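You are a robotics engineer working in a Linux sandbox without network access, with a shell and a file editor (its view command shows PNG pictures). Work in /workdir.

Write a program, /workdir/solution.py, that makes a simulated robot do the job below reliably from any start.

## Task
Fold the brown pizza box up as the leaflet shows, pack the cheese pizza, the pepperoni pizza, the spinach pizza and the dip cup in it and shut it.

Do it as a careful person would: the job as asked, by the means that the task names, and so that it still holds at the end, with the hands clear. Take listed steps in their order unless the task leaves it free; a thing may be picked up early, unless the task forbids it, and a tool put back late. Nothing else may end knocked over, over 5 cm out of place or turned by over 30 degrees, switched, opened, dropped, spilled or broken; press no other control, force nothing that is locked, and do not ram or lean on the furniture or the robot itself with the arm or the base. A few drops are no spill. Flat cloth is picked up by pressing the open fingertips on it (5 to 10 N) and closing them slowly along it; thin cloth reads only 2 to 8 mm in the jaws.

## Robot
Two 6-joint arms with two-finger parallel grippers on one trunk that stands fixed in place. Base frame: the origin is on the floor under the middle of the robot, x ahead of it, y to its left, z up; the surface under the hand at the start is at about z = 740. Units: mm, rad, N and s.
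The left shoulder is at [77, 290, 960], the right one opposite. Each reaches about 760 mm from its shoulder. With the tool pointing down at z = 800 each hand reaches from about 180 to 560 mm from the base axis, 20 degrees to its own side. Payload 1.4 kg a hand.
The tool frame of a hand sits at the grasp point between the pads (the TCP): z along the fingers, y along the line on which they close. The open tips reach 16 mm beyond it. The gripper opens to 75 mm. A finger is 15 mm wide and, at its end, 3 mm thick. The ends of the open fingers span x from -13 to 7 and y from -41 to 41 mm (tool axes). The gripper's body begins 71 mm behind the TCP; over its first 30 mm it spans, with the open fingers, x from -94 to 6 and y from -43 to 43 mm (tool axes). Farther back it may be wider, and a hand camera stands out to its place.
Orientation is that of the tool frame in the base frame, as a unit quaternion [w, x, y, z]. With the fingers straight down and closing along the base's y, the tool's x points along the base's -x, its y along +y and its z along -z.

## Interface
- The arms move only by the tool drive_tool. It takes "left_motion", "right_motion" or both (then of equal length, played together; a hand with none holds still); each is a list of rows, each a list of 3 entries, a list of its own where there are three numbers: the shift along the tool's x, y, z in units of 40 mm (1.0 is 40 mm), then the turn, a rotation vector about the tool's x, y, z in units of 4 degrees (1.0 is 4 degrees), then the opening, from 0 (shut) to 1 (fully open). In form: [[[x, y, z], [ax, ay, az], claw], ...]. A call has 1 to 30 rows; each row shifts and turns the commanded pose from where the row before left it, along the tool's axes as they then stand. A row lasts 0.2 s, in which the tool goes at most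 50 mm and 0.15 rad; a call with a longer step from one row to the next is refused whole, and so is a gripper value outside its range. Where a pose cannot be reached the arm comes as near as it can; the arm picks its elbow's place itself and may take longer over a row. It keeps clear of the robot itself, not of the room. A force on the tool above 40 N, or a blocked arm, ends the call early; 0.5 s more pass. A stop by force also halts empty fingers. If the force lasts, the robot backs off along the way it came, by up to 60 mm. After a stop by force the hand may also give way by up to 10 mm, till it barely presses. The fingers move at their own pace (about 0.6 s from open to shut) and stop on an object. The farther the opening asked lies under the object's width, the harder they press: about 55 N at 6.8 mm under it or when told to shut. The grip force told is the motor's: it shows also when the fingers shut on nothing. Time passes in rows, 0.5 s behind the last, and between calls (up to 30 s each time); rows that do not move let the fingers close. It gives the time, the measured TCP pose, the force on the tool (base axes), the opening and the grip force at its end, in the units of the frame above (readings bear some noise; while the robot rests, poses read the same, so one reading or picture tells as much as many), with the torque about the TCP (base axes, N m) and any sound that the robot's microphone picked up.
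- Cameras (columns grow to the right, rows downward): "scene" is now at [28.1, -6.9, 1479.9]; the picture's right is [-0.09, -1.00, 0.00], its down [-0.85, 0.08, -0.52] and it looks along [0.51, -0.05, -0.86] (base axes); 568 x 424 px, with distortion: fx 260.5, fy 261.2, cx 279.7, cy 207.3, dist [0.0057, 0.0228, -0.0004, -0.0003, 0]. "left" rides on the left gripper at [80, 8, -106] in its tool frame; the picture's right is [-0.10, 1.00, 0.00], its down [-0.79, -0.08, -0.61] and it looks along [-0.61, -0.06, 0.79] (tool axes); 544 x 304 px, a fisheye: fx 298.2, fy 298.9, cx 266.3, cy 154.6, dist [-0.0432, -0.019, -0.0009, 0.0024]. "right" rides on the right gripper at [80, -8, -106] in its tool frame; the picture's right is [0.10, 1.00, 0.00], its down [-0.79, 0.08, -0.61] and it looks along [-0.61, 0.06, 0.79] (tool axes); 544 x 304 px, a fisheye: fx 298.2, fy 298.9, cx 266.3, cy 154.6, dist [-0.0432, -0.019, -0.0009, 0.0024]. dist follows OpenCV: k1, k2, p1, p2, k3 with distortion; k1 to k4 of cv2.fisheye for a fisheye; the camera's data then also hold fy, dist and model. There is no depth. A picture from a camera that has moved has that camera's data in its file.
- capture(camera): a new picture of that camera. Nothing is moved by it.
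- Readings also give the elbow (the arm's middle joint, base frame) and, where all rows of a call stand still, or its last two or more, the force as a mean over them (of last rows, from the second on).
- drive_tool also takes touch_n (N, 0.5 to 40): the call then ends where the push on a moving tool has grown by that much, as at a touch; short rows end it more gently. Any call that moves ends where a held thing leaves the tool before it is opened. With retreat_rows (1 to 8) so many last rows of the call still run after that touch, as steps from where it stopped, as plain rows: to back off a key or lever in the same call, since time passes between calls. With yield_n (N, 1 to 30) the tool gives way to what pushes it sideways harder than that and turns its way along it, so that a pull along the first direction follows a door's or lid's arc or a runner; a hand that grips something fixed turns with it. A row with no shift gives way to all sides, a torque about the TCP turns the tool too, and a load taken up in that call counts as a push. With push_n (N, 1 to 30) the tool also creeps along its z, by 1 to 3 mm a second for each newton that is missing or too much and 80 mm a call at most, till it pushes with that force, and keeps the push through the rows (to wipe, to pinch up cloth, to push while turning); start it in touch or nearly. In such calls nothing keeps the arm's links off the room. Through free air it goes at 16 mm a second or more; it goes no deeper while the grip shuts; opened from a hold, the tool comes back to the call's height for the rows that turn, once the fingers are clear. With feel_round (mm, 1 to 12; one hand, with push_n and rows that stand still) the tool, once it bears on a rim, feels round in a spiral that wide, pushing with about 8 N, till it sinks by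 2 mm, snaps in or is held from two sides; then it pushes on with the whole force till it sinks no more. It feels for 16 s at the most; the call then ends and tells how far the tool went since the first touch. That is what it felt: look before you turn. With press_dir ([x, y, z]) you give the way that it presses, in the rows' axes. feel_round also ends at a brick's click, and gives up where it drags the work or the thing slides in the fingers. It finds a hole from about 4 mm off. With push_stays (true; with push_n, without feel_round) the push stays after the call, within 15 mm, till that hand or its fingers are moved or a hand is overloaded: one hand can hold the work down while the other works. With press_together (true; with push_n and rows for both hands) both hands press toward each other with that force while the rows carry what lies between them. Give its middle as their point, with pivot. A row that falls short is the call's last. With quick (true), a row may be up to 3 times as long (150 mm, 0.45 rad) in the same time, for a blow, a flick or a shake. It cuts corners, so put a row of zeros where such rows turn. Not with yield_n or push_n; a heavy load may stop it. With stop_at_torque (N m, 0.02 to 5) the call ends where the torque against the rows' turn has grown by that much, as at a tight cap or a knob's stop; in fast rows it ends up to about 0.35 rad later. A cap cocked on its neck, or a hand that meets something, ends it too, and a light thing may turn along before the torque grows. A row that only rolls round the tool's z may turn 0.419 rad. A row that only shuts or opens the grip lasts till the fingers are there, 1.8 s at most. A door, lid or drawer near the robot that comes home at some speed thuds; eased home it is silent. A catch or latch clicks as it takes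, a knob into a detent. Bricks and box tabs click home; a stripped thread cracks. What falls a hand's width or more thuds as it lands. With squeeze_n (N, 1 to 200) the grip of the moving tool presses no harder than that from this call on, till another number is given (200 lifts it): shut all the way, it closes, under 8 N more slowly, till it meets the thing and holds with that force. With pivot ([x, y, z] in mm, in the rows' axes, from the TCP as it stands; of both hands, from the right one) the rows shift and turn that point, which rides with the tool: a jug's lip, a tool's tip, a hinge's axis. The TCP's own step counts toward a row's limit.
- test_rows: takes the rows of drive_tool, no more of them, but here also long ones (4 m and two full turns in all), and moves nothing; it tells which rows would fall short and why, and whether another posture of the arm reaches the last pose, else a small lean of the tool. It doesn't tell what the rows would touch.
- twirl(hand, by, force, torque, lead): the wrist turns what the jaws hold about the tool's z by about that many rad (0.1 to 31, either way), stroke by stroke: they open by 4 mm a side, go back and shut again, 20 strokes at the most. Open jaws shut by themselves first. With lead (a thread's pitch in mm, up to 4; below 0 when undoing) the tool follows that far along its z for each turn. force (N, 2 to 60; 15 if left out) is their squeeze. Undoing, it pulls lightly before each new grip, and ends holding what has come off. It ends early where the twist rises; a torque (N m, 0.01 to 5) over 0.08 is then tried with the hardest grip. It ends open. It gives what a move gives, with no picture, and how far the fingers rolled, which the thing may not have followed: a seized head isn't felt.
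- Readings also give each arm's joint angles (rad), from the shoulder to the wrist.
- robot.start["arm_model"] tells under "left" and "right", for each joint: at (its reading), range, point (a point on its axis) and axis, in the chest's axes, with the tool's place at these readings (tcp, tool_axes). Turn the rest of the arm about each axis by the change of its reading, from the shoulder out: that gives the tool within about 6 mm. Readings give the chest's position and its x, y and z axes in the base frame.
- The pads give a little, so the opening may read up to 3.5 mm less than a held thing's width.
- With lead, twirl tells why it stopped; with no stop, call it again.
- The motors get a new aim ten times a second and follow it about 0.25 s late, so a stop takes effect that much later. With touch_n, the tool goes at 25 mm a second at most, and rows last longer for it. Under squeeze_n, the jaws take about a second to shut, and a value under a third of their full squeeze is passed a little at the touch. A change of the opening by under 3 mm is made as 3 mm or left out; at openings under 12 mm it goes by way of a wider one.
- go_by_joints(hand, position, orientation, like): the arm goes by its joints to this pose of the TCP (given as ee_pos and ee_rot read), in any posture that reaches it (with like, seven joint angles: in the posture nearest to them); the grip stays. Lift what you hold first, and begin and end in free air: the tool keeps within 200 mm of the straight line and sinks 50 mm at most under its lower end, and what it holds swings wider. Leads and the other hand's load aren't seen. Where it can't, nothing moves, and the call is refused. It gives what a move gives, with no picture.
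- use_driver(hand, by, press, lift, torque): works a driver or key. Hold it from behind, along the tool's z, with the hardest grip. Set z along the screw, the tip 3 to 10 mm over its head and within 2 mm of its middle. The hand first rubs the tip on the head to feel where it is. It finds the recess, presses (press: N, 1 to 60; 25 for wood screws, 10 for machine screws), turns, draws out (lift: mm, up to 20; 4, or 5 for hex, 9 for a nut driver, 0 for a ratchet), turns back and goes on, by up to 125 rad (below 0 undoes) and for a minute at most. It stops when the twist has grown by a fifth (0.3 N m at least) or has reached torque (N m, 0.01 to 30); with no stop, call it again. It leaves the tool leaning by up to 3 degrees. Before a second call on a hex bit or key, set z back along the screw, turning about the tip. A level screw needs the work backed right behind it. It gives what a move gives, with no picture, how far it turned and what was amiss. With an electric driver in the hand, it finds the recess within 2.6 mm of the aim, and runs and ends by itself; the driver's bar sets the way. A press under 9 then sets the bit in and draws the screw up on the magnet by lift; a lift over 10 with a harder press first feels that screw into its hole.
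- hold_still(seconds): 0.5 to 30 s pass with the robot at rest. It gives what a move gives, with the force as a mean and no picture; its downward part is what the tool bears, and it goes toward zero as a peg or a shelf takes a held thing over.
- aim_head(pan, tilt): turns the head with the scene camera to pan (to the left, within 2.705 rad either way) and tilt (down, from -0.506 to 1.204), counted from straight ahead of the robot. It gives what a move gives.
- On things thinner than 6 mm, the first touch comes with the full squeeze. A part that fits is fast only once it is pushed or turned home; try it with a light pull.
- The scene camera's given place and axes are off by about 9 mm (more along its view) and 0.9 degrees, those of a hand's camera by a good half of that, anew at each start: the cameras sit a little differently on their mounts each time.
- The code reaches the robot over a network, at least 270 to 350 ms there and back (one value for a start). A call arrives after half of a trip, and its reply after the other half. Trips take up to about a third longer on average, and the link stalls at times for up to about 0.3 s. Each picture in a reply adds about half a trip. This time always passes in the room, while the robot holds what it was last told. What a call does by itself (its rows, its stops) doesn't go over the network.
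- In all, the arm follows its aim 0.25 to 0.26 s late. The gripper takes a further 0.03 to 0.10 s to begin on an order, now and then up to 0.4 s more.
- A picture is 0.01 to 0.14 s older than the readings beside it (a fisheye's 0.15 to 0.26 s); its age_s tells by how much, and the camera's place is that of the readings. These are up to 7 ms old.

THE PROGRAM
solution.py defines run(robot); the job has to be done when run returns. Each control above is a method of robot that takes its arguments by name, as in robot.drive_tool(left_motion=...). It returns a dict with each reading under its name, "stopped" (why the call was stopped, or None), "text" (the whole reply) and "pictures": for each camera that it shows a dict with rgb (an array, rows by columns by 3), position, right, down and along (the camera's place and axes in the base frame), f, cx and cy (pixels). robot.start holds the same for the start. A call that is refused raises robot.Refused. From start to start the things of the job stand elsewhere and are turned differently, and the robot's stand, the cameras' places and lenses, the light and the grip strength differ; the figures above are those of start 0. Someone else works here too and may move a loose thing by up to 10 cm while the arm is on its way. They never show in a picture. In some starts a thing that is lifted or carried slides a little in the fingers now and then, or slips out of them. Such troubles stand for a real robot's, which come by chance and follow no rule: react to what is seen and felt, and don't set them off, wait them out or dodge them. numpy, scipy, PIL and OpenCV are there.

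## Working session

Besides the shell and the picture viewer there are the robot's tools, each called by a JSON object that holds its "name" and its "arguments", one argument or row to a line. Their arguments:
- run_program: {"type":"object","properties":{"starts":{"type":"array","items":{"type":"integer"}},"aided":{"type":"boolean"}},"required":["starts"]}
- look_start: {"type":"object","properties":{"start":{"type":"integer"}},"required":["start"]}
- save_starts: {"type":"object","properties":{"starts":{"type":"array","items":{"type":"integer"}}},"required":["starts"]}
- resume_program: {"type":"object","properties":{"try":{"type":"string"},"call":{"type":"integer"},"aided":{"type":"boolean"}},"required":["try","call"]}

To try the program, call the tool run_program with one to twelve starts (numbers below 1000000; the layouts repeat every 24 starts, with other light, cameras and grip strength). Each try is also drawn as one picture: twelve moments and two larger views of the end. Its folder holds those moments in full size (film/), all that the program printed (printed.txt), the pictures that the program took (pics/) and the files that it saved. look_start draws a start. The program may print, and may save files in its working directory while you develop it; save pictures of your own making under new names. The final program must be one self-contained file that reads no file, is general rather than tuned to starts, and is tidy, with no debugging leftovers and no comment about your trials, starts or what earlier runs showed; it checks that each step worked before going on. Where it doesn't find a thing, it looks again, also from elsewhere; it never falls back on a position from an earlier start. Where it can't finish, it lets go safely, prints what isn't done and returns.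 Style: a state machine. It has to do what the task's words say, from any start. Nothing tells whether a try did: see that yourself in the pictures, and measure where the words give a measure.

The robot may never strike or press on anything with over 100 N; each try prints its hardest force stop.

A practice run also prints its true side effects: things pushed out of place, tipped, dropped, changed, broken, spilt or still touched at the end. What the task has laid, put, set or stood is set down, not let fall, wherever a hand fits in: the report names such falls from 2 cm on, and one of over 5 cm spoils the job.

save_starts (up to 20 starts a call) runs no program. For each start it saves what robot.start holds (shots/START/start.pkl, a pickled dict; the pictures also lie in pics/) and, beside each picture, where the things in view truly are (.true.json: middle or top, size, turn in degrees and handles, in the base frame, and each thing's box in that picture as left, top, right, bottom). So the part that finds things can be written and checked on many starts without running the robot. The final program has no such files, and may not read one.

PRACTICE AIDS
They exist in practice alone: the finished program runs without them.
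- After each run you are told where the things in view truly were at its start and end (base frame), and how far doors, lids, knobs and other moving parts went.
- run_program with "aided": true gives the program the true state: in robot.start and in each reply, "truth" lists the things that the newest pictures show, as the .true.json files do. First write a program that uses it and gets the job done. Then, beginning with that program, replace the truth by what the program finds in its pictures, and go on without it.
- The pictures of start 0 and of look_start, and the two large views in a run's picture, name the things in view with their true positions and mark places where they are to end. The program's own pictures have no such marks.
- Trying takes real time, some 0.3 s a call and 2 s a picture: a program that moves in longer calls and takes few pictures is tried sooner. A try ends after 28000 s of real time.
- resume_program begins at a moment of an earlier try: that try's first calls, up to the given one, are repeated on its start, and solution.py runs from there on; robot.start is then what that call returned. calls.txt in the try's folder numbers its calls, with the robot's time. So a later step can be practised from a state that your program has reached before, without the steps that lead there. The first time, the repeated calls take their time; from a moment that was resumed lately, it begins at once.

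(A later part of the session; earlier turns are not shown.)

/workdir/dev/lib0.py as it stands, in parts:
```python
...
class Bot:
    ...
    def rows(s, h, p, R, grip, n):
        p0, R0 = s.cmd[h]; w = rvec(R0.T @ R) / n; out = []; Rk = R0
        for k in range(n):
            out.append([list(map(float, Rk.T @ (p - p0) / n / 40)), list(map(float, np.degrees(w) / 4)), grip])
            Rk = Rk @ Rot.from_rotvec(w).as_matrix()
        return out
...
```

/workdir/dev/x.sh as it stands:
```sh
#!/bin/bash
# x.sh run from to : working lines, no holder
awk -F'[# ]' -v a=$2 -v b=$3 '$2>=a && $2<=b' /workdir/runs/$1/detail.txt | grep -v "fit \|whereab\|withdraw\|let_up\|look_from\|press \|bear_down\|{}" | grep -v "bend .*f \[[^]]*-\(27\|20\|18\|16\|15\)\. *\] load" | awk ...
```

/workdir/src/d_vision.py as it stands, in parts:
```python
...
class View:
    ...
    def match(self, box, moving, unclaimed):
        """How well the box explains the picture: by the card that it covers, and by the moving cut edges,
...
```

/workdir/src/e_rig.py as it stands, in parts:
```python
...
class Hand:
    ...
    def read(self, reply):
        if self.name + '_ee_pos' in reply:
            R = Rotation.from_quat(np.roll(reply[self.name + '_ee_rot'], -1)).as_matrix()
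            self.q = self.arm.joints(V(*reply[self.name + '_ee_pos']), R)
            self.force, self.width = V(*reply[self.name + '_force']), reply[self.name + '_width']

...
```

```bash
cd /workdir; W=135 dev/x.sh 090_start10 372 460; echo; W=135 dev/x.sh 090_start13 365 425
```

```text
#372 got 103/104
#372 == wing t=1173
#372 team 5.3 left [-135.7 290 0] [0.19, -0.25, -0.95] holder [35 210 3] [0.25, 0.48, -0.84]
#384 land l [-135.9 290.1 -2.7] off [-3.1 1.2 3] f [0 0 0] load [5.7 -2.2 -34] F [-3.3 2.6 11.8]
#385 l [-135.9 290.1 0.1] off [-3.5 0.8 0.6] f [0 0 -7] load [2.7 -0.7 -21.7] F [1.6 -0.7 4.2]
#386 l [-127.9 290.1 0.1] off [7.7 -3.3 3.5] f [22.5 -11.1 -7] load [23.3 -12.5 -17.8] F [-19.7 10.1 -2.5]
#387 l [-139.9 290.1 15.3] off [0.7 -1.1 0.1] f [0 0 0] load [-0.3 0.2 2.8] F [3.4 -0.3 -2.7]
#388 l [-139.8 290.1 0.1] off [-9 1.9 0.5] f [0 0 -7] load [3.1 -1 -18.7] F [-1.1 0.6 5.2]
#389 l [-127.4 290.1 0.1] off [46.9 -21.6 14.6] f [12 -5.9 -7] load [10.6 -4.3 -29.3] F [-3.6 1.4 1.9]
#390 l [-127.4 290.1 0.1] off [9.6 -6.8 3.3] f [0 0 0] load [0.7 0.7 -13.7] F [-1.4 0 3.1]
#397 place [380 -84 740] 19 43 218.0 580.0
#405 got 2/0
#405 == wing t=1292
#405 team 6.4 right [-135.7 265 0] [0.19, 0.48, -0.86] holder [35 310 3] [-0.17, -0.52, -0.84]
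#416 land r [-135.7 265 -1] off [-0.9 -0.6 5.4] f [0 0 0] load [1 4.5 -9.5] F [-4.7 -9 10.7]
#417 r [-135.8 264.9 3.9] off [-0.6 -1.5 0.1] f [0 0 -7] load [0.4 1.4 -8.8] F [1 2.1 10.8]
#418 r [-127.8 264.9 3.9] off [11.9 -2.6 2.5] f [26.1 7.2 -7] load [23.8 11.7 -15.7] F [-16.8 3.5 5.2]
#419 r [-139.9 264.9 19.2] off [2.2 1.6 1.2] f [0 0 0] load [-0.8 -1 0.9] F [1 3.5 -0.9]
#420 r [-139.8 264.9 3.9] off [-0.4 -2.2 2.2] f [0 0 -7] load [0.1 1.6 -10.2] F [0.8 0.8 13.5]
#421 r [-127.3 264.9 3.9] off [27 2.3 4.3] f [12 3.3 -7] load [4.5 2.4 -5.4] F [-6.1 -7.3 3.5]
#422 r [-118.3 264.9 23.3] off [35.7 22.9 18.1] f [9.5 2.8 7.1] load [-2.1 -5.2 9] F [-0.5 1 -3.7]
#423 r [-118.3 264.9 23.3] off [3.5 1.8 2.9] f [0 0 0] load [-0.9 0.3 -1.8] F [1.9 1.5 1]
#430 place [380 -84 740] 19 95 218.0 580.0
#438 got 8/8
#438 == shift t=1415
#450 land l [10 230.1 -1.4] off [-2.2 -0.9 2.9] f [0 0 0] load [1.8 0.2 -9.6] F [-4.2 2.8 9.3]
#452 drag r [49.8 -11.6 1] off [0.9 -0.3 -1] f [-0.2 -4.3 -10] load [-0.3 -4.2 -8.3] F [-0.4 4.6 12]
#452 drag l [16.1 229.4 1.6] off [-13.6 1.7 0.1] f [4.3 -0.5 -10] load [7.8 -0.2 -14.3] F [-9.1 1.3 8.4]
#453 drag r [45.2 -9.8 1] off [5.1 -1.9 -1] f [-0.2 -4.3 -10] load [-1.4 -3.4 -7.7] F [3.5 2.9 11.9]
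#453 drag l [33.6 227.2 1.6] off [-24.1 3.9 -0.5] f [4.3 -0.5 -10] load [9.5 -0.2 -13.9] F [-11.3 1.9 11.2]
#454 drag r [40.9 -8.6 1] off [8.8 -3.1 -0.9] f [-0.2 -4.3 -10] load [-2.5 -2.9 -6.6] F [2.9 2.7 11.7]
#454 drag l [44 224.5 1.6] off [-20.1 3.6 -0.3] f [4.3 -0.5 -10] load [8.6 -0.4 -13.7] F [-9.5 3.1 9.9]
#455 drag r [49.7 -11.8 0.1] off [2.3 1.1 0.3] f [0 0 -10] load [-0.3 -0.2 -10.1] F [-5.1 -0.7 12]
#455 drag l [23.9 228.1 1.3] off [-2.8 -2.8 -0.5] f [0 0 -10] load [0.5 1 -9.4] F [2.1 -0.3 12.1]
#459 place [380 -84 740] 19 52 218.0 580.0
#459 == wing t=1462
#459 team 5.4 left [-135.7 215 0] [0.2, -0.25, -0.95] holder [20 190 3] [-0.17, 0.52, -0.84]

#365 got 104/104
#365 == wing t=1152
#365 team 5.0 left [-135.7 265 0] [0.18, -0.48, -0.86] holder [35 210 3] [0.25, 0.48, -0.84]
#374 land l [-135.7 265 -1] off [-5 2.2 1.2] f [0 0 0] load [4 -7.4 -23.6] F [-4.2 8.2 28.5]
#375 l [-135.8 265 -0.1] off [-5.2 2.1 0.1] f [0 0 -7] load [2.8 -4.8 -21.9] F [-1.4 7.3 25.5]
#376 l [-127.8 265 -0.1] off [76.2 -19.3 26.5] f [22.5 -7.6 -7] load [3.6 0 2.1] F [-1.3 -0.2 0.7]
#377 l [-127.8 265 -0.1] off [19.1 -6.4 3.6] f [0 0 0] load [-9.1 8.6 21.6] F [5.6 1.6 1.4]
#384 place [395 -96 740] 6 26 230.0 680.0
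#392 got 3/0
#392 == wing t=1259
#392 team 5.9 right [-135.7 290 0] [0.2, 0.47, -0.86] holder [35 310 3] [-0.17, -0.52, -0.84]
#404 land r [-135.6 290 -1] off [0 -2.2 4.5] f [0 0 0] load [1 4.3 -9.4] F [-2 -7.1 8]
#405 r [-135.6 289.9 3.2] off [-1.2 -2.6 -0.5] f [0 0 -7] load [0.2 0.6 -7.8] F [1.1 1.8 11.1]
#406 r [-127.6 289.9 3.2] off [14 -6.1 1.3] f [26.1 3.2 -7] load [22.7 6.2 -12.4] F [-23.1 -8 2.9]
#407 r [-139.6 289.9 18.4] off [2.2 1.5 -1.8] f [0 0 0] load [-1.5 -2.9 5.6] F [1.1 2.9 -1.2]
#408 r [-139.5 289.9 3.2] off [-1.2 -7.5 -1] f [0 0 -7] load [0.6 3.3 -11.2] F [-0.9 -1.3 12.9]
#409 r [-127.1 289.9 3.2] off [1.2 -8.6 -0.4] f [12 1.5 -7] load [12 5.5 -13.1] F [-12.1 -7.4 10]
#410 r [-118.1 289.9 22.6] off [23.5 8.3 7.3] f [9.5 1.2 7.1] load [2.6 -0.4 7.2] F [-4.3 -2.5 -6.1]
#411 r [-96.7 289.9 33.2] off [11.1 6.2 6.9] f [7.6 1.1 3.1] load [5.1 1.4 -0.9] F [-9.5 -7.8 -1.3]
#412 r [-85.5 289.9 32.6] off [9.5 5.6 6.8] f [7.6 1.3 0.5] load [5.1 0.5 -3] F [-8 -6.1 2.1]
#413 r [-77.9 289.9 28.6] off [11.2 5.2 6.1] f [7.6 1.3 -3.2] load [4.8 0.8 -5.7] F [-6.5 -4.8 4]
#414 r [-71.5 289.9 24.1] off [12.3 5 2.9] f [6.6 1.2 -7.1] load [2.9 -1.3 -5.1] F [-6.1 -3.1 4.2]
#415 r [-66.8 289.9 19.1] off [10.5 4.8 2.5] f [5.1 1 -9.2] load [1.8 -1.6 -7] F [-2.4 1 5.9]
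#417 over {back wall: 0, far wing: 103, near wing: 168}
#419 r [-105.3 289.9 52.9] off [0 -0.6 -3.8] f [0 0 0] load [-0.8 -2.1 4.7] F [1.7 0.5 -3.1]
#423 place [395 -96 740] 6 20 230.0 680.0
```

```bash
cd /workdir; W=135 dev/x.sh 090_start15 110 165; echo; W=135 dev/x.sh 090_start18 419 470;  grep -h "^#[0-9]* place" runs/090_start*/detail.txt | awk '{print $(NF-1)}' | head -0; for s in 1 3 4 7 10 13 15 16 17 18 19 21; do echo -n "$s: "; grep -m1 " place " runs/090_start$s/detail.txt | cut -c1-60; done
```

```text
#110 got 95/95 -39/-41 -42/-41
#110 {far front ear: -41}
#110 == side t=281
#110 team 4.6 left [-148 0 0] [0.2, -0.47, -0.86] holder [35 -60 3] [-0.18, -0.06, -0.98]
#123 land l [-148 0 -4.4] off [-0.3 0.5 5] f [0 0 0] load [1.8 -5.5 -11.4] F [-1.1 3.7 8.3]
#124 l [-148 0 0.4] off [-1.5 0.7 -0.1] f [0 0 -7] load [0.5 -0.5 -7.1] F [0.8 -1.1 7]
#125 l [-140 0 0.4] off [10.6 2.5 2.1] f [22.5 -7.7 -7] load [20.5 -11 -12.4] F [-20.7 10.5 1]
#126 l [-151.5 0 18.6] off [2.9 -1.8 1.7] f [0 0 0] load [-0.4 -0.7 -1.5] F [-1.4 2.7 0.1]
#127 l [-151.9 0 0.4] off [-2.3 9.3 -0.7] f [0 0 -7] load [1.5 -5.5 -14.6] F [-2.1 4.6 11.4]
#128 l [-139.4 0 0.4] off [6.7 6.2 0.7] f [12 -4.1 -7] load [11.2 -8.9 -13.5] F [-11.3 8.7 5.7]
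#129 l [-128.7 0 23.7] off [13.4 -5.3 5.9] f [9.4 -3.4 7.1] load [6.5 -4.8 3] F [-6.1 2.8 -5.5]
#130 l [-103.2 0 37.7] off [24.2 -17.5 17.4] f [6.9 -3 3.1] load [2.1 -2.4 -5.5] F [-2.3 3.5 1.6]
#131 l [-89.3 0 37.6] off [18.1 -11.8 10.6] f [4.3 -2.1 0.5] load [0.3 -0.8 -3.4] F [-4.4 6.3 0.6]
#132 l [-89.3 0 37.6] off [3.4 -3.4 4.5] f [0 0 0] load [-0.2 -0.8 -3.6] F [-2.2 3.3 0.7]
#139 place [395 -144 740] 30 56 234.0 648.0
#147 got 39/39 0/0 3/0
#147 {near side: 39}
#147 == side t=406
#147 team 4.3 left [-143.3 30 19.8] [0.2, -0.47, -0.86] holder [35 0 3] [-0.0, 0.35, -0.94]
#151 land r [35 0 0.3] off [0.1 -3.1 2.8] f [0 0 0] load [-0.2 2.2 -5.2] F [-4.3 -1.1 5.7]
#156 l [-143.3 30 19.8] off [0.6 2 1.8] f [0 0 0] load [0.5 -2.9 -6] F [-0.5 0.9 2.1]
#157 l [-129.4 30 19.8] off [7.5 -9.7 10.1] f [2.2 -0.4 7.2] load [1.8 -2.4 -4.2] F [-3.6 6 1.7]
#158 l [-103.3 30 36.6] off [16.4 -11.6 10.4] f [8 -1.7 3.1] load [4.5 -1.1 -2.6] F [-8 5.6 0.1]
#159 l [-89.3 30 37.2] off [13.9 -10.5 9.5] f [7.4 -1.8 0.5] load [4.4 -0.8 -4.7] F [-8.5 4 1.7]
#160 l [-79.4 30 32.5] off [15.8 -10 9.5] f [6.8 -1.8 -2.9] load [3.8 -1.8 -8.7] F [-6.4 2.8 4.3]
#161 l [-70.9 30 26.7] off [12.6 -7.9 4.8] f [5.1 -1.4 -6.5] load [2 0.4 -6.3] F [-5.4 2.6 5.4]
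#162 l [-64.1 30 19] off [3.8 -7.2 5.2] f [3.2 -1 -8.6] load [2.7 0.1 -11.6] F [-5.4 1.7 9.8]
#163 l [-61.5 30 14] off [2.5 -7 6.7] f [2.1 -0.6 -9.8] load [2.6 -1.4 -16.9] F [-4.6 5.4 15.3]
#164 l [-61.5 30 14] off [3.4 -6.5 4] f [3.7 -1.2 -17.6] load [3.3 -0.3 -20.1] F [-2.9 3.3 18.7]
#165 over {near front ear: -28, near side: 147, near back ear: -28, far side: 95, far back ear: -41}

#419 got 105/104
#419 == wing t=1264
#419 team 4.3 right [-135.7 265 0] [0.2, 0.47, -0.86] holder [35 310 3] [0.25, -0.48, -0.84]
#428 land r [-135.7 265 -1] off [-0.5 1.1 4.3] f [0 0 0] load [1.6 4.1 -8.6] F [0 -2.4 6.3]
#429 r [-135.8 265 3] off [-0.4 0.7 -0.2] f [0 0 -7] load [0.1 -0.3 -5.9] F [-0.4 -1.2 6.5]
#430 r [-127.8 265 3] off [10.4 -0.4 1.7] f [22.5 6.2 -7] load [20.5 8.5 -10.4] F [-21.7 -9.9 1.1]
#431 r [-139.8 265 18.2] off [1.7 3.1 0.2] f [0 0 0] load [-0.6 -1.5 2.8] F [-0.5 -2 -2.5]
#432 r [-139.7 265 3] off [-4 -6.8 -0.9] f [0 0 -7] load [1.6 3.7 -11.9] F [0.3 -1 9.4]
#433 r [-127.3 265 3] off [6.1 -4.8 0.1] f [12 3.3 -7] load [10.7 6 -10.5] F [-11.9 -8.9 6.3]
#434 r [-118.2 265 22.4] off [3.6 0.9 0.9] f [9.5 2.8 7.1] load [8.5 2.8 6.6] F [-8.3 -3.9 -6.3]
#435 r [-96.9 265 33] off [26.1 18.2 16.7] f [7.6 2.6 3.1] load [2.1 1.8 -4.3] F [-3.6 -5.4 1.7]
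#436 r [-85.6 265 32.4] off [19.4 12.8 10.5] f [4.8 1.8 0.5] load [-0.2 -0.6 -1.6] F [-2.7 -4.7 2]
#437 r [-85.6 265 32.4] off [3.4 4.5 4.5] f [0 0 0] load [-0.4 0.1 -3.1] F [-0.3 -2.7 1.6]
#444 place [395 -138 740] 27 60 230.0 656.0
#452 got 37/32
#452 == wing t=1383
#452 team 4.2 right [-133.4 290 13.9] [0.19, 0.47, -0.86] holder [35 310 3] [-0.0, -0.35, -0.94]
#457 land l [35 310 -1.4] off [-1 1 3.6] f [0 0 0] load [0.4 -1.2 -3.7] F [-2 0.6 6.6]
#463 r [-133.4 290 13.9] off [0.3 -2.1 2.4] f [0 0 0] load [0.6 3 -6.1] F [0 -0.4 2.9]
#464 r [-119.5 290 13.9] off [4.3 8 11.3] f [2.3 0.3 7.2] load [2.9 3.5 -6] F [-7.1 -6.7 1.6]
#465 r [-96.8 290 29] off [13.3 10.8 10.5] f [8.9 1.4 3.1] load [6.3 1.3 -3.1] F [-9.4 -5.5 -0.5]
#466 r [-85.6 290 29.4] off [14 9.9 9.6] f [8.7 1.4 0.5] load [5.3 0.3 -3.6] F [-9.1 -5.9 2.4]
#467 r [-78 290 25.4] off [16 9.7 8.7] f [8.1 1.4 -3.2] load [4.3 0.1 -6.2] F [-7.7 -5.4 4.5]
#468 r [-71.6 290 20.9] off [15.1 8.5 5.9] f [6.4 1.2 -7.1] load [2.3 -1.3 -6.4] F [-4.3 -2.2 5]
#469 r [-66.4 290 15.1] off [12.4 6.8 3.6] f [4.1 0.8 -9.5] load [0.3 -2.3 -6.9] F [-3.6 -1.6 5.7]
#470 r [-63.8 290 10.2] off [9 4.2 -0.3] f [2.2 0.4 -11.2] load [-1.3 -3.5 -4.9] F [-2.9 -2 5.6]
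1: #47 place [395. -30. 740.] 27 345 286.0 764.0 {'chee': [492.
3: #47 place [385.   6. 740.] 55 446 274.0 684.0 {'chee': [412.
4: #48 place [385. -84. 740.] 10 202 274.0 652.0 {'chee': [462.
7: #47 place [385. -60. 740.] 22 645 274.0 664.0 {'chee': [500.
10: #48 place [390. -84. 740.] 53 248 222.0 580.0 {'chee': [422.
13: #47 place [ 400. -102.  740.] 14 167 230.0 676.0 {'chee': [4
15: #47 place [ 405. -144.  740.] 40 252 234.0 644.0 {'chee': [3
16: #47 place [395. -84. 740.] 0 429 330.0 756.0 {'chee': [525.0
17: #48 place [395. -84. 740.] 0 698 334.0 676.0 {'chee': [675.0
18: #47 place [ 400. -138.  740.] 32 411 230.0 656.0 {'chee': [4
19: #47 place [ 395. -162.  740.] 39 764 330.0 688.0 {'chee': [5
21: #47 place [390.  84. 740.] 5 364 278.0 656.0 {'chee': [492.0
```

```bash
cd /workdir; cat > dev/wing.py <<'E'
import re,glob,sys,numpy as np
def vec(s): return np.array([float(x) for x in s.split()])
for run in sys.argv[1:]:
  for f in sorted(glob.glob(f'/workdir/runs/{run}_start*/detail.txt')):
    L=open(f).read().split('\n'); state=''; rows=[]
    for l in L:
        m=re.match(r'#\d+ == (\w+)',l)
        if m: state=m[1]; rows=[]
        m=re.match(r'#(\d+) bend (\w) aim \[(.*?)\] off \[(.*?)\] f \[(.*?)\] load \[(.*?)\]',l)
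        if m and state=='wing' and abs(vec(m[3])[0])>40: rows.append((int(m[1]),m[2],*(vec(m[k]) for k in (3,4,5,6))))
        m=re.match(r"#(\d+) over .*'(far|near) wing': (\d+)",l)
        if m and state=='wing':
            out=[]
            for r in rows[-3:]:
                p=r[2]+r[3]; x=abs(p[0])-90.7; z=p[2]-1.5
                out.append(f'a{np.degrees(np.arctan2(z,x))%360:4.0f} r{np.hypot(x,z):3.0f} z{p[2]:5.1f} ld{r[5][0]:4.0f}{r[5][2]:4.0f}')
            allw=dict(re.findall(r"'(far|near) wing': (\d+)",l)); which='far' if rows[-1][2][0]>0 else 'near'
            print(f.split('/')[3][4:],m[1],which,rows[-1][1],' | '.join(out),'over',allw.get(which))
E
python3 dev/wing.py 090; grep -n "wing" src/c_box.py
```

```text
start1 386 far l a 158 r 32 z 13.5 ld  -5   5 | a 171 r 39 z  7.7 ld  -3   2 | a 174 r 42 z  6.0 ld  -6  -3 over 172
start1 416 far l a 163 r 42 z 14.1 ld  -2   2 | a 173 r 42 z  6.5 ld  -0   0 | a 175 r 44 z  5.3 ld  -4  -6 over 172
start1 468 near r a 145 r 37 z 22.6 ld   4  -8 | a 156 r 37 z 16.4 ld   2  -8 | a 167 r 37 z  9.9 ld   3  -6 over 170
start10 358 far l a 162 r 38 z 13.0 ld  -4   0 | a 172 r 42 z  7.3 ld  -2  -0 | a 174 r 44 z  5.7 ld  -6  -6 over 172
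start10 481 near l a 145 r 37 z 22.8 ld   4  -6 | a 156 r 37 z 16.7 ld   3  -7 | a 157 r 37 z 15.8 ld   5 -12 over 154
start13 351 far l a 165 r 33 z 10.3 ld  -5   4 | a 175 r 43 z  5.3 ld  -3   2 | a 177 r 44 z  3.9 ld  -6  -5 over 172
start13 417 near r a 141 r 41 z 27.0 ld   3  -5 | a 150 r 40 z 21.6 ld   2  -7 | a 164 r 40 z 12.5 ld   2  -5 over 168
start15 385 far l a 157 r 29 z 12.8 ld  -5   0 | a 168 r 30 z  8.0 ld  -5  -2 | a 175 r 40 z  4.7 ld  -7  -5 over 172
start15 420 near l a 149 r 40 z 22.1 ld  -0  -1 | a 160 r 32 z 12.6 ld  -1   2 | a 163 r 43 z 13.9 ld   1  -1 over 61
start15 455 near r a 156 r 41 z 17.9 ld   0  -4 | a 165 r 38 z 11.2 ld  -1  -4 | a 172 r 36 z  6.6 ld  -2  -8 over 172
start16 348 far l a 152 r 29 z 15.2 ld  -6   0 | a 165 r 30 z  9.1 ld  -5  -1 | a 175 r 38 z  4.8 ld  -6  -2 over 172
start16 381 near r a 150 r 40 z 21.7 ld   1  -3 | a 160 r 40 z 14.8 ld  -0  -3 | a 170 r 41 z  8.7 ld   1  -3 over 170
start17 487 far l a 155 r 31 z 14.5 ld  -5   1 | a 165 r 32 z  9.7 ld  -4   1 | a 175 r 44 z  5.3 ld  -5  -1 over 172
start17 519 near r a 147 r 40 z 23.3 ld   2  -7 | a 157 r 39 z 17.2 ld   1  -7 | a 168 r 41 z 10.2 ld   2  -5 over 167
start18 405 far l a 156 r 32 z 14.3 ld  -5   2 | a 169 r 34 z  8.1 ld  -5   2 | a 174 r 40 z  5.5 ld  -7  -3 over 172
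start18 472 near r a 155 r 41 z 18.7 ld   0  -7 | a 167 r 37 z  9.9 ld  -1  -5 | a 172 r 36 z  6.6 ld  -1 -10 over 172
start19 498 far l a 161 r 32 z 12.0 ld  -5   2 | a 174 r 40 z  5.4 ld  -3   1 | a 177 r 42 z  3.7 ld  -6  -4 over 172
start19 529 near l a 129 r 24 z 20.5 ld   7  -5 | a 145 r 23 z 14.7 ld   6  -5 | a 154 r 24 z 12.0 ld   6  -5 over 144
start19 557 near r a 142 r 36 z 23.2 ld   3  -6 | a 157 r 35 z 15.5 ld   1  -6 | a 168 r 35 z  8.8 ld   2  -5 over 172
start21 400 far r a 161 r 33 z 12.3 ld  -5   1 | a 169 r 34 z  7.7 ld  -4  -2 | a 176 r 44 z  4.8 ld  -6  -5 over 172
start21 434 near l a 147 r 40 z 23.0 ld   3  -6 | a 156 r 39 z 17.1 ld   1  -6 | a 170 r 40 z  8.8 ld   2  -3 over 172
start3 351 far l a 153 r 33 z 16.5 ld  -4  -2 | a 164 r 34 z 10.8 ld  -4  -2 | a 175 r 62 z  7.4 ld  -2  -3 over 92
start3 401 far l a 168 r 40 z 10.1 ld  -2  -1 | a 173 r 39 z  6.4 ld  -1  -5 | a 175 r 40 z  5.2 ld  -2 -11 over 172
start3 434 near r a 150 r 39 z 21.2 ld   2  -4 | a 160 r 39 z 14.5 ld   1  -4 | a 171 r 40 z  8.0 ld   3  -4 over 172
start4 376 far l a 160 r 36 z 14.0 ld  -5   1 | a 168 r 37 z  9.1 ld  -3  -1 | a 173 r 45 z  7.0 ld  -6  -6 over 172
start4 406 far l a 162 r 44 z 15.5 ld  -2   0 | a 171 r 44 z  8.7 ld   0  -5 | a 177 r 59 z  4.1 ld  -1  -4 over 104
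start4 464 near r a 145 r 39 z 24.2 ld   2  -7 | a 157 r 39 z 16.5 ld   1  -6 | a 164 r 40 z 12.2 ld   3  -7 over 166
start7 407 far l a 166 r 38 z 10.8 ld  -5   1 | a 172 r 41 z  7.2 ld  -3  -4 | a 174 r 42 z  5.8 ld  -6  -8 over 172
start7 457 near r a 147 r 40 z 23.3 ld   2  -6 | a 157 r 39 z 16.6 ld   0  -6 | a 169 r 40 z  9.1 ld   2  -4 over 172
27:                ('wing', 'lid', (87, 0), (1, 0), [(87, 150), (97, 152), (108, 161), (119, 177), (127.7, 198), (127.7, 304.5), (87, 321.3)])):
```

```bash
cd /workdir; sed -n 15,45p src/c_box.py; sed "s/state=='wing'/state=='side'/g; s/ wing'/ side'/g" dev/wing.py > /tmp/side.py; python3 /tmp/side.py 090; grep -h -A1 "side\]" runs/090_start*/printed.txt | grep -o "side\] got [0-9/]*" | tr '\n' ' '
```

```text
              'front wall': ('base', (0, -96.6), (0, -1), mirrored([(93, -144.5), (93, -96.6)])),
              'wall top': ('front wall', (0, -144.5), (0, -1), mirrored([(89, -151.5), (89, -144.5)])),
              'inner wall': ('wall top', (0, -151.5), (0, -1), mirrored([(86.4, -195.7), (89, -151.5)])),
              'back wall': ('base', (0, 96.6), (0, 1), mirrored([(92, 96.6), (92, 144.4)])),
              'lid': ('back wall', (0, 144.4), (0, 1), mirrored([(87, 144.4), (87, 327.7)])),
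              'flap': ('lid', (0, 327.7), (0, 1), mirrored([(82.5, 327.7), (70.7, 367)]))}
    for end, sign in (('near ', -1), ('far ', 1)):
        for name, parent, at, out, outline in (
                ('side', 'base', (91.5, 0), (1, 0), [(91.5, -93), (140, -93), (140, 93), (91.5, 93)]),
                ('front ear', end + 'side', (0, -93), (0, -1), [(94.5, -151.7), (128, -151.7), (138, -131), (138, -93), (94.5, -93)]),
                ('back ear', end + 'side', (0, 93), (0, 1), [(94.5, 93), (138, 93), (138, 130), (128, 148), (94.5, 148)]),
                ('tab', 'inner wall', (0, -195.7), (0, -1), [(34, -198.7), (66, -198.7), (68, -195.7), (32, -195.7)]),
                ('wing', 'lid', (87, 0), (1, 0), [(87, 150), (97, 152), (108, 161), (119, 177), (127.7, 198), (127.7, 304.5), (87, 321.3)])):
            panels[end + name] = (parent, (sign * at[0], at[1]), (sign * out[0], out[1]), [(sign * x, y) for x, y in outline[::sign]])
    return {name: (parent, V(*at, 0), V(*out, 0), V(*outline)) for name, (parent, at, out, outline) in panels.items()}


PANELS = blank()
NAMES = list(PANELS)


def within(name, flat):
    """Which of the flat points lie on that panel."""
    corners = PANELS[name][3]
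    sides = np.roll(corners, -1, 0) - corners
    inward = sides[:, ::-1] * [-1, 1]
    return (flat[..., :2] @ inward.T > (corners * inward).sum(1)).all(-1)


def borders(pitch=4.):
    """Points along the panels' borders: panel, place, direction, outward normal, and whether it is a cut edge."""
start1 133 far r a 136 r 35 z 26.0 ld  -5  -6 | a 143 r 35 z 22.5 ld  -4 -13 | a 151 r 36 z 19.0 ld  -7 -16 over 148
start1 165 near r a 137 r 41 z 29.7 ld   4  -9 | a 145 r 40 z 24.5 ld   4 -16 | a 150 r 40 z 21.7 ld   5 -17 over 150
start10 96 far r a 139 r 35 z 24.2 ld  -5  -7 | a 145 r 35 z 21.1 ld  -4 -13 | a 154 r 36 z 17.4 ld  -7 -15 over 149
start10 134 near l a 136 r 38 z 28.2 ld   4  -8 | a 145 r 37 z 23.0 ld   4 -14 | a 151 r 37 z 19.6 ld   5 -16 over 148
start13 91 far r a 138 r 36 z 25.3 ld  -5  -6 | a 146 r 35 z 21.3 ld  -4 -13 | a 153 r 36 z 18.1 ld  -7 -14 over 147
start13 127 near r a 137 r 41 z 29.8 ld   4  -9 | a 145 r 40 z 24.8 ld   4 -17 | a 149 r 41 z 22.1 ld   6 -17 over 149
start15 96 far r a 138 r 35 z 24.8 ld  -5  -3 | a 146 r 35 z 21.3 ld  -4 -10 | a 155 r 37 z 17.3 ld  -7 -11 over 149
start15 165 near l a 143 r 38 z 24.2 ld   3 -12 | a 149 r 37 z 20.7 ld   3 -17 | a 153 r 37 z 18.0 ld   3 -20 over 147
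start16 91 far r a 139 r 36 z 25.2 ld  -4  -6 | a 147 r 36 z 21.6 ld  -3 -13 | a 153 r 38 z 18.7 ld  -6 -15 over 146
start16 123 near r a 137 r 42 z 30.5 ld   4 -11 | a 144 r 42 z 25.8 ld   4 -19 | a 149 r 42 z 23.4 ld   6 -20 over 147
start17 97 far r a 141 r 35 z 23.3 ld  -4  -6 | a 148 r 35 z 19.8 ld  -3 -13 | a 157 r 37 z 16.0 ld  -7 -14 over 146
start17 127 near r a 136 r 40 z 29.2 ld   4  -9 | a 145 r 39 z 23.9 ld   4 -15 | a 149 r 39 z 21.6 ld   6 -16 over 149
start18 129 far r a 138 r 36 z 25.2 ld  -4  -7 | a 145 r 35 z 21.6 ld  -4 -13 | a 154 r 37 z 17.9 ld  -7 -13 over 148
start18 165 near r a 136 r 40 z 29.2 ld   4 -10 | a 144 r 39 z 24.2 ld   5 -18 | a 148 r 39 z 22.3 ld   7 -20 over 148
start19 208 far r a 136 r 35 z 25.7 ld  -4  -7 | a 143 r 35 z 22.2 ld  -4 -10 | a 152 r 36 z 18.5 ld  -7 -13 over 147
start19 242 near l a 138 r 42 z 29.6 ld   3  -8 | a 144 r 41 z 25.3 ld   4 -14 | a 150 r 41 z 21.8 ld   5 -15 over 149
start21 113 far l a 138 r 35 z 25.2 ld  -5  -6 | a 145 r 35 z 21.8 ld  -4 -13 | a 152 r 36 z 18.6 ld  -7 -16 over 148
start21 146 near r a 138 r 40 z 28.8 ld   3  -7 | a 144 r 40 z 24.9 ld   4 -14 | a 150 r 40 z 21.3 ld   5 -16 over 148
start3 94 far l a 136 r 36 z 26.3 ld  -4  -7 | a 144 r 36 z 22.7 ld  -3 -13 | a 150 r 36 z 19.6 ld  -6 -15 over 148
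start3 124 near l a 135 r 42 z 31.1 ld   4 -11 | a 143 r 40 z 26.0 ld   4 -18 | a 150 r 40 z 21.9 ld   5 -17 over 154
start4 94 far r a 139 r 36 z 24.8 ld  -5  -3 | a 146 r 36 z 21.4 ld  -4  -9 | a 154 r 37 z 17.7 ld  -7 -11 over 148
start4 126 near l a 137 r 42 z 30.2 ld   3  -8 | a 144 r 41 z 25.3 ld   3 -13 | a 151 r 41 z 21.7 ld   4 -15 over 147
start7 112 far r a 141 r 36 z 24.0 ld  -4  -7 | a 147 r 36 z 20.9 ld  -3 -12 | a 155 r 37 z 17.2 ld  -6 -13 over 146
start7 145 near r a 138 r 42 z 29.7 ld   3  -8 | a 145 r 41 z 24.9 ld   4 -16 | a 151 r 42 z 21.7 ld   5 -15 over 152
side] got 95/95 side] got 94/93 side] got 94/95 side] got 94/93 side] got 95/94 side] got 92/91 side] got 95/95 side] got 91/92 side] got 91/92 side] got 87/89 side] got 90/90 side] got 91/92 side] got 95/94 side] got 90/90 side] got 94/94 side] got 94/94 side] got 94/94 side] got 94/95 side] got 95/94 side] got 94/95 side] got 94/94 side] got 92/93 side] got 90/91 side] got 94/93 
```

```bash
cd /workdir; cat dev/sh.sh; for s in 4 18 1; do echo == $s; W=150 dev/sh.sh 090_start$s | grep -v "^#[0-9]* \(together\|follow\)" | tail -22 | cut -c1-150; done; grep -l press_lid runs/08*/printed.txt runs/09*/printed.txt
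```

```text
#!/bin/bash
# sh.sh run [from] : trace of the shutting
awk -F'[# ]' -v a=${2:-0} '$2>=a' /workdir/runs/$1/detail.txt | sed -n '/== shut\|shut l\|shut r/,$p' | grep "TRUE\|slope\|== \|got" | sed "s/^#[0-9]* //; s/\[ */[/g; s/  */ /g; s/\. / /g; s/'//g; s/TRUE \[[0-9]* \([-0-9]*\) [^]]*\] [0-9]*/\1/; s/slope //; s/\(near\|far\|inner\|front\|wall\) [a-z ]*: [0-9]*,* *//g; s/back wall/W/g; s/: /=/g" | uniq | tr '\n' ' ' | sed 's/==/\n==/g'; echo
== 4

== shut t=1967 upright -90 {lid=19} upright -95 {lid=64} [-6.1 155 ] [-4.6 162.3] beside -94 {lid=71} [-4.6 162.5] tuck -95 {flap=104, lid=69} [-6.8 1
== finish t=2080 
== None t=2080 
== 18

== shut t=2090 upright -131 {lid=18} upright -132 {lid=66} [-5.1 155.9] [-4.3 160.3] beside -132 {lid=71} [-4.2 160.5] tuck -133 {flap=101} [-6.7 159 
== finish t=2212 
== None t=2212 
== 1

== shut t=1965 upright -90 {lid=19} upright -91 {lid=68} [-4.2 158.7] [-4.1 160.8] beside -91 {lid=71} [-4.1 160.9] tuck -92 {lid=69, flap=97} [-6.7 1
== finish t=2081 
== None t=2081 
runs/082_start5/printed.txt
```

```bash
cd /workdir; for s in 4 18 1 7 15 19; do dev/sh.sh 090_start$s | cut -c140-; done;  dev/sh.sh 082_start5 | tail -4; grep -A12 "== press_lid" runs/082_start5/detail.txt | cut -c1-170 | head -30
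```

```text
69} [-6.8 160.2] rub -100 {lid=73} [-11.7 164.9] rub -100 {flap=101, lid=76} [-12.4 168.3] rub -100 {flap=98, lid=79} [-12.4 170.5] rub -99 {W=87, flap=93, lid=86} [-10.8 173.5] free -98 {flap=90, lid=88} [-8 176.2] got 90/87 87/89 87/89  -98 {} 



 [-6.7 159 ] rub -139 {flap=105, lid=73} [-12.3 163.2] rub -139 {flap=102, lid=76} [-12.4 166.4] rub -139 {flap=99, lid=79} [-12.2 169.1] rub -138 {flap=94, W=87, lid=86} [-10.8 172.6] rub -136 {flap=89, lid=90} [-9.1 175.8] free -136 {} [-7.2 176.6] got 95/87 83/92 62/88  -136 {} 



97} [-6.7 159.2] rub -101 {lid=74, flap=104} [-13.7 165 ] rub -101 {lid=78, flap=98} [-14.7 169.7] rub -101 {lid=82, flap=96} [-14 171.9] rub -99 {lid=89, W=87, flap=89} [-11.4 176 ] free -99 {lid=92} [-8.1 179.2] got 88/88 91/93 90/86  -98 {flap=86} 



1} [-3.2 158.7] rub -83 {lid=75, flap=103} [-9.3 165 ] rub -83 {lid=79, flap=97} [-9.5 169.6] rub -83 {lid=82, flap=95} [-9.3 172 ] rub -81 {W=87, lid=92, flap=88} [-6.9 177.2] free -81 {} [-5.3 178.9] got 95/88 82/93 60/86  -81 {flap=86} 



 rub -152 {flap=104, lid=74} [-9.4 165.8] rub -152 {flap=100, lid=77} [-10.6 170.1] rub -151 {flap=93, W=87, lid=86} [-9.2 175.4] free -150 {flap=87, lid=93} [-4.6 181.7] got 87/88 94/94 112/86  -149 {} 



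ap=96} [-7.9 159.5] rub -155 {lid=74, flap=105} [-15 164.8] rub -155 {lid=78, flap=101} [-15.6 168.4] rub -155 {lid=81, flap=99, W=88} [-14.9 170.2] rub -154 {lid=85, flap=96} [-13.4 172.2] rub -151 {lid=90, flap=89} [-10.9 176.1] free -150 {lid=92} [-7.5 178.8] got 87/88 93/94 100/86  -150 {flap=86} 


[-0.8 157.2] [-1.9 160 ] beside -82 {flap=64, lid=69, W=90, } [-1.9 160.2] tuck -82 {flap=101} [-3.7 159.1] tuck -82 {} [-3.8 159 ] rub -86 {flap=108} [-8.6 159.4] rub -86 {} [-8.8 160 ] rub -86 {lid=72} [-8.4 161.2] rub -86 {} [-8.2 162 ] rub -86 {flap=106} [-7.8 163.1] rub -86 {lid=75} [-7.5 164.5] rub -86 {flap=103, lid=77, W=88} [-6.9 165.7] rub -86 {flap=101, lid=79} [-6.9 167.1] free -84 {flap=91, lid=85} [-2.9 171.4] got 90/87 81/86 93/91  -83 {} 
== press_lid t=1904 
#724 == press_lid t=1904
#726 withdraw l aim [-34.1  29.8 117.4] off [ -5.7   6.5 -11.3] f [0. 0. 0.] load [-1.5  3.4 12.8] F [  8.  -11.2 -11.1] w 75.0 
#728 withdraw l aim [-57.6  71.1 247.8] off [ -6.3   8.2 -14.7] f [0. 0. 0.] load [-0.4  2.1 23.1] F [ -9.8   5.7 -33.8] w 75.0 
#730 withdraw l aim [-25.9  82.2 257.2] off [-28.9  -6.5 -10.5] f [0. 0. 0.] load [ 8.5  5.8 29.1] F [ 1.3 -0.8  0.1] w 75.0 
#733 withdraw r aim [  4.8  14.5 244.2] off [ -0.1   8.5 131.2] f [0. 0. 0.] load [-11.3  54.8 -78.1] F [-6.6  2.9 -1.5] w 72.8 
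```

```bash
cd /workdir; tail -8 runs/082_start5/printed.txt | cut -c1-400; sed -n '/^72[3-9] \|^73[0-9] /p' runs/082_start5/calls.txt | cut -c1-200; tail -12 runs/082_start5/detail.txt | cut -c1-170
```

```text
got 90/87 81/86 93/91
[724 press_lid] press_lid: a move ended early: right hand out of reach, approached as far as the arm can: row 20 (row 20: the arm would meet the other arm; short by 7.0 mm and 0.0 rad)
723 1904.2 s drive_tool
724 1904.6 s capture
725 1913.1 s drive_tool
726 1915.8 s drive_tool
727 1918.0 s drive_tool
728 1921.3 s drive_tool
729 1923.0 s drive_tool
730 1924.7 s drive_tool
731 1929.8 s drive_tool
732 1930.9 s go_by_joints
733 1937.2 s drive_tool
734 1941.9 s drive_tool
735 1943.3 s go_by_joints
#717 place [420. -84. 740.] 0 13 318.0 760.0 {'chee': [464.0, -40.0, 743.0], 'pepp': [384.0, -115.0, 743.0], 'spin': [385.0, -44.0, 743.0], 'dip ': [465.0, -113.0, 743.0]
#719 look_from r aim [-73.4 -83.8  92.7] off [-1.1 -2.4 -1.4] f [0. 0. 0.] load [ 1.8  2.1 -1.5] F [ 2.7 -0.1 -0.8] w 74.8 
#720 fit hand 0.98 [431.5 -82.9   0.9] err [-4.5  0.1 -0.1]
#723 look_from l aim [-21.6   9.6  84.3] off [-6.8  6.   1.8] f [0. 0. 0.] load [ 0.4 -0.9 -2.8] F [-4.2  3.7 -0.2] w 75.0 
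#724 fit hand 0.60 [431.5 -83.    0.8] err [-4.5  0.  -0.2]
#724 got 90/87 81/86 93/91
#724  TRUE [436. -83.   1.] 0 {'near side': 90, 'far side': 89, 'near front ear': 90}
#724 == press_lid t=1904
#726 withdraw l aim [-34.1  29.8 117.4] off [ -5.7   6.5 -11.3] f [0. 0. 0.] load [-1.5  3.4 12.8] F [  8.  -11.2 -11.1] w 75.0 
#728 withdraw l aim [-57.6  71.1 247.8] off [ -6.3   8.2 -14.7] f [0. 0. 0.] load [-0.4  2.1 23.1] F [ -9.8   5.7 -33.8] w 75.0 
#730 withdraw l aim [-25.9  82.2 257.2] off [-28.9  -6.5 -10.5] f [0. 0. 0.] load [ 8.5  5.8 29.1] F [ 1.3 -0.8  0.1] w 75.0 
#733 withdraw r aim [  4.8  14.5 244.2] off [ -0.1   8.5 131.2] f [0. 0. 0.] load [-11.3  54.8 -78.1] F [-6.6  2.9 -1.5] w 72.8 
```

```bash
cd /workdir; cut -c1-260 runs/090_start18/printed.txt | tail -12; W=170 dev/x.sh 090_start18 521 600 | head -40; echo; cut -c1-300 runs/090_start16/printed.txt | head -4; awk -F'[# ]' '$2>=47 && $2<=70' runs/090_start16/detail.txt | cut -c1-160 | grep -v withdraw
```

```text
[380 wing] got 105/104
[419 wing] make_fold: the finger has slipped off the card
got 37/32
[452 wing] got 105/104
[486 flap] got 70/66
[521 pack] pack: the cheese pizza is not found
[531 pack] pack: the cheese pizza is not found
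[541 pack] pack: the cheese pizza is not found
[587 pack] [609 pack] [630 pack] [652 pack] [672 lid] got 34/40 9/0
[708 shut] got 95/87 83/92 62/88
[750 finish] The box is folded, packed and shut.
[750 None] 
#521 got 70/66
#521 {flap: 66}
#521 == pack t=1600
#521 transfer cheese pizza 1.4 left 12 [-41 41 14] [-1 -0.1 -0.2] [-0.8 0.6 -0.2]
#524 disc cheese pizza 0.35 21.03 13.8
#531 place [395 -108 740] 12 33 230.0 652.0
#531 == pack t=1620
#531 transfer cheese pizza 1.4 left 12 [-41 41 14] [-1 -0.1 -0.2] [-0.8 0.6 -0.2]
#534 disc cheese pizza 0.42 21.45 16.9
#541 place [395 -108 740] 12 33 230.0 652.0
#541 == pack t=1640
#587 place [395 -108 740] 12 33 230.0 652.0
#587 == pack t=1769
#587 transfer cheese pizza 1.4 left 12 [-41 41 14] [-1 -0.1 -0.2] [-0.8 0.6 -0.2]
#590 disc cheese pizza 0.96 21.23 15.2
#590 disc green 0.0
#590 seen cheese pizza [416.3 327.5 752] moved 4.610019455670225 [414 321 751.5]
#593 drift 0.93684316 (np.int64(9), np.int64(11))
#594 take l [0.5 453.7 49.5] off [-1.1 -0.2 1.6] f [0 0 0] load [0.5 0.1 -4.2] F [0.3 -0.7 2.1]
#595 settle l [5.7 454.1 25] off [-1.4 0.3 1.2] f [0 0 0] load [0.6 -0.1 -3.5] F [-3 -0.7 1.4]
#596 settle l [6.5 454 19.8] off [-1.4 0.5 1] f [0 0 0] load [0.5 -0.2 -2.9] F [-2.9 -0.7 2.5]
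#597 take l [6.5 454 19.8] off [0.2 0.2 0.5] f [0 0 0] load [0.3 0 -1.5] F [-0.4 -0.2 2.7]
#598 take l [6.5 454 19.8] off [0.2 0.2 0.5] f [0 0 0] load [0.3 0 -1.5] F [-1.1 -1 2.7]
#598 width 48.2
#599 take l [6.5 454 19.8] off [0.2 0.2 0.5] f [0 0 0] load [0.3 0 -1.5] F [-1 -0.6 4.1]
#599 width 48.2
#600 transfer l [6.5 454 39.8] off [-0.2 0.6 -2] f [0 0 0] load [-0.2 -0.3 4.7] F [0 -0.5 -3.1]

[6 calibrate] [47 shift] shift: a move ended early: stopped in row 3 (left hand): the force on the tool passed its limit at 48 N (the readings are from after the stop); the commanded pose is now the measured one
[68 side] got 91/92 -28/-30 -28/-30
[105 side] got 87/89 -23/-21 -21/-21
[137 ear] got 91/89 92/92
#47 whereabouts [4. 0.] 0.0 0.0
#47 fit scene 0.97 [ 498.5 -131.9  -18.5] err [-0.5 -3.9 -0.5]
#47 place [395. -84. 740.] 0 429 330.0 756.0 {'chee': [525.0, 408.0, 752.0], 'pepp': [675.0, -422.0, 752.0], 'spin': [452.0, 472.0, 752.0], 'dip ': [581.0, -392
#47 == shift t=100
#49 land r aim [ 10. -70.   8.] off [-0.1 -2.   2.5] f [0. 0. 0.] load [ 0.4  0.9 -4.8] F [0.1 0.1 1.9] w 0.0 
#50 land r aim [ 10. -70.   2.] off [-0.4 -2.8  1.8] f [0. 0. 0.] load [ 0.3  1.1 -3.8] F [-2.3 -0.   2.5] w 0.0 
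#51 land r aim [ 10.  -70.    0.3] off [-0.5 -2.7  2.2] f [0. 0. 0.] load [ 0.4  1.1 -4.6] F [-1.8 -0.2  2.5] w 0.0 
#52 land r aim [ 10.  -70.   -1.4] off [-0.  -2.9  3. ] f [0. 0. 0.] load [ 0.6  1.4 -6.1] F [-3.6 -1.4  6. ] w 0.0 
#53 press r aim [ 10.  -70.    1.9] off [-1.5 -2.1 -0.8] f [  0.   0. -10.] load [-0.1  0.4 -9. ] F [-3.7 -3.4  9.8] w 0.0 
#55 land l aim [ 50. 230.   8.] off [-1.9  0.1  1.9] f [0. 0. 0.] load [ 4.  -1.3 -4.8] F [-0.3 -0.1  1.9] w 0.0 
#56 land l aim [ 50. 230.   2.] off [-2.1 -0.4  2.7] f [0. 0. 0.] load [ 4.5 -1.3 -5.4] F [-8.9 -0.1  6.7] w 0.0 
#57 press l aim [ 49.7 230.3   3.6] off [-3.5 -0.7 -2.4] f [  0.   0. -10.] load [  0.7  -0.2 -11.4] F [ 1.2  0.3 12.4] w 0.0 
#59 drag r aim [ -9.9 -53.2   1.9] off [ 2.  -4.4  0.2] f [ -3.5   2.5 -10. ] load [ -4.2   4.1 -10.5] F [ 5.5 -2.   7.7] w 0.0 
#59 drag l aim [-18.8 249.6   3.6] off [-4.3  3.3 -3.7] f [ -4.1   1.2 -10. ] load [-7.8  4.4  0.5] F [ 3.1 -0.5  5.2] w 0.0 
#60 drag r aim [-13.6 -45.2   1.9] off [ 2.9 -8.7 -0.1] f [ -3.5   2.5 -10. ] load [ -4.7   5.6 -11.3] F [ 4.6 -2.8  8.5] w 0.0 
#60 drag l aim [-11.3 243.8   3.6] off [-12.4   7.3  -6.1] f [ -4.1   1.2 -10. ] load [  2.7  -6.7 -22.8] F [-10.3  10.3  28.4] w 0.0 
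#61 drag r aim [ -8.6 -53.8   2.6] off [0. 0. 0.] f [0. 0. 0.] load [0. 0. 0.] F [3.8 1.6 4.2] w 0.0 
#61 drag l aim [-19.  247.8   1.3] off [0. 0. 0.] f [0. 0. 0.] load [0. 0. 0.] F [-1.9  2.6 11. ] w 0.0 
#68 whereabouts [0. 8.] 0.0 10.0
#68 fit scene 0.91 [394.7 -79.4   1.4] err [ 4.7 -5.4  0.4]
#68 place [395. -84. 740.] 0 9 334.0 760.0 {'chee': [528.0, 410.0, 752.0], 'pepp': [680.0, -425.0, 752.0], 'spin': [458.0, 472.0, 752.0], 'dip ': [584.0, -395.0
#68 == side t=154
#68 team 4.7 right [148. -30.   0.] [-0.2, 0.47, -0.86] holder [-35.  20.   3.] [0.33, -0.17, -0.93]
#70 land l aim [-35.  20.   8.] off [-1.3 -0.4 -0.4] f [0. 0. 0.] load [ 0.4 -0.2  1.5] F [0.7 0.8 3.3] w 0.0 
```

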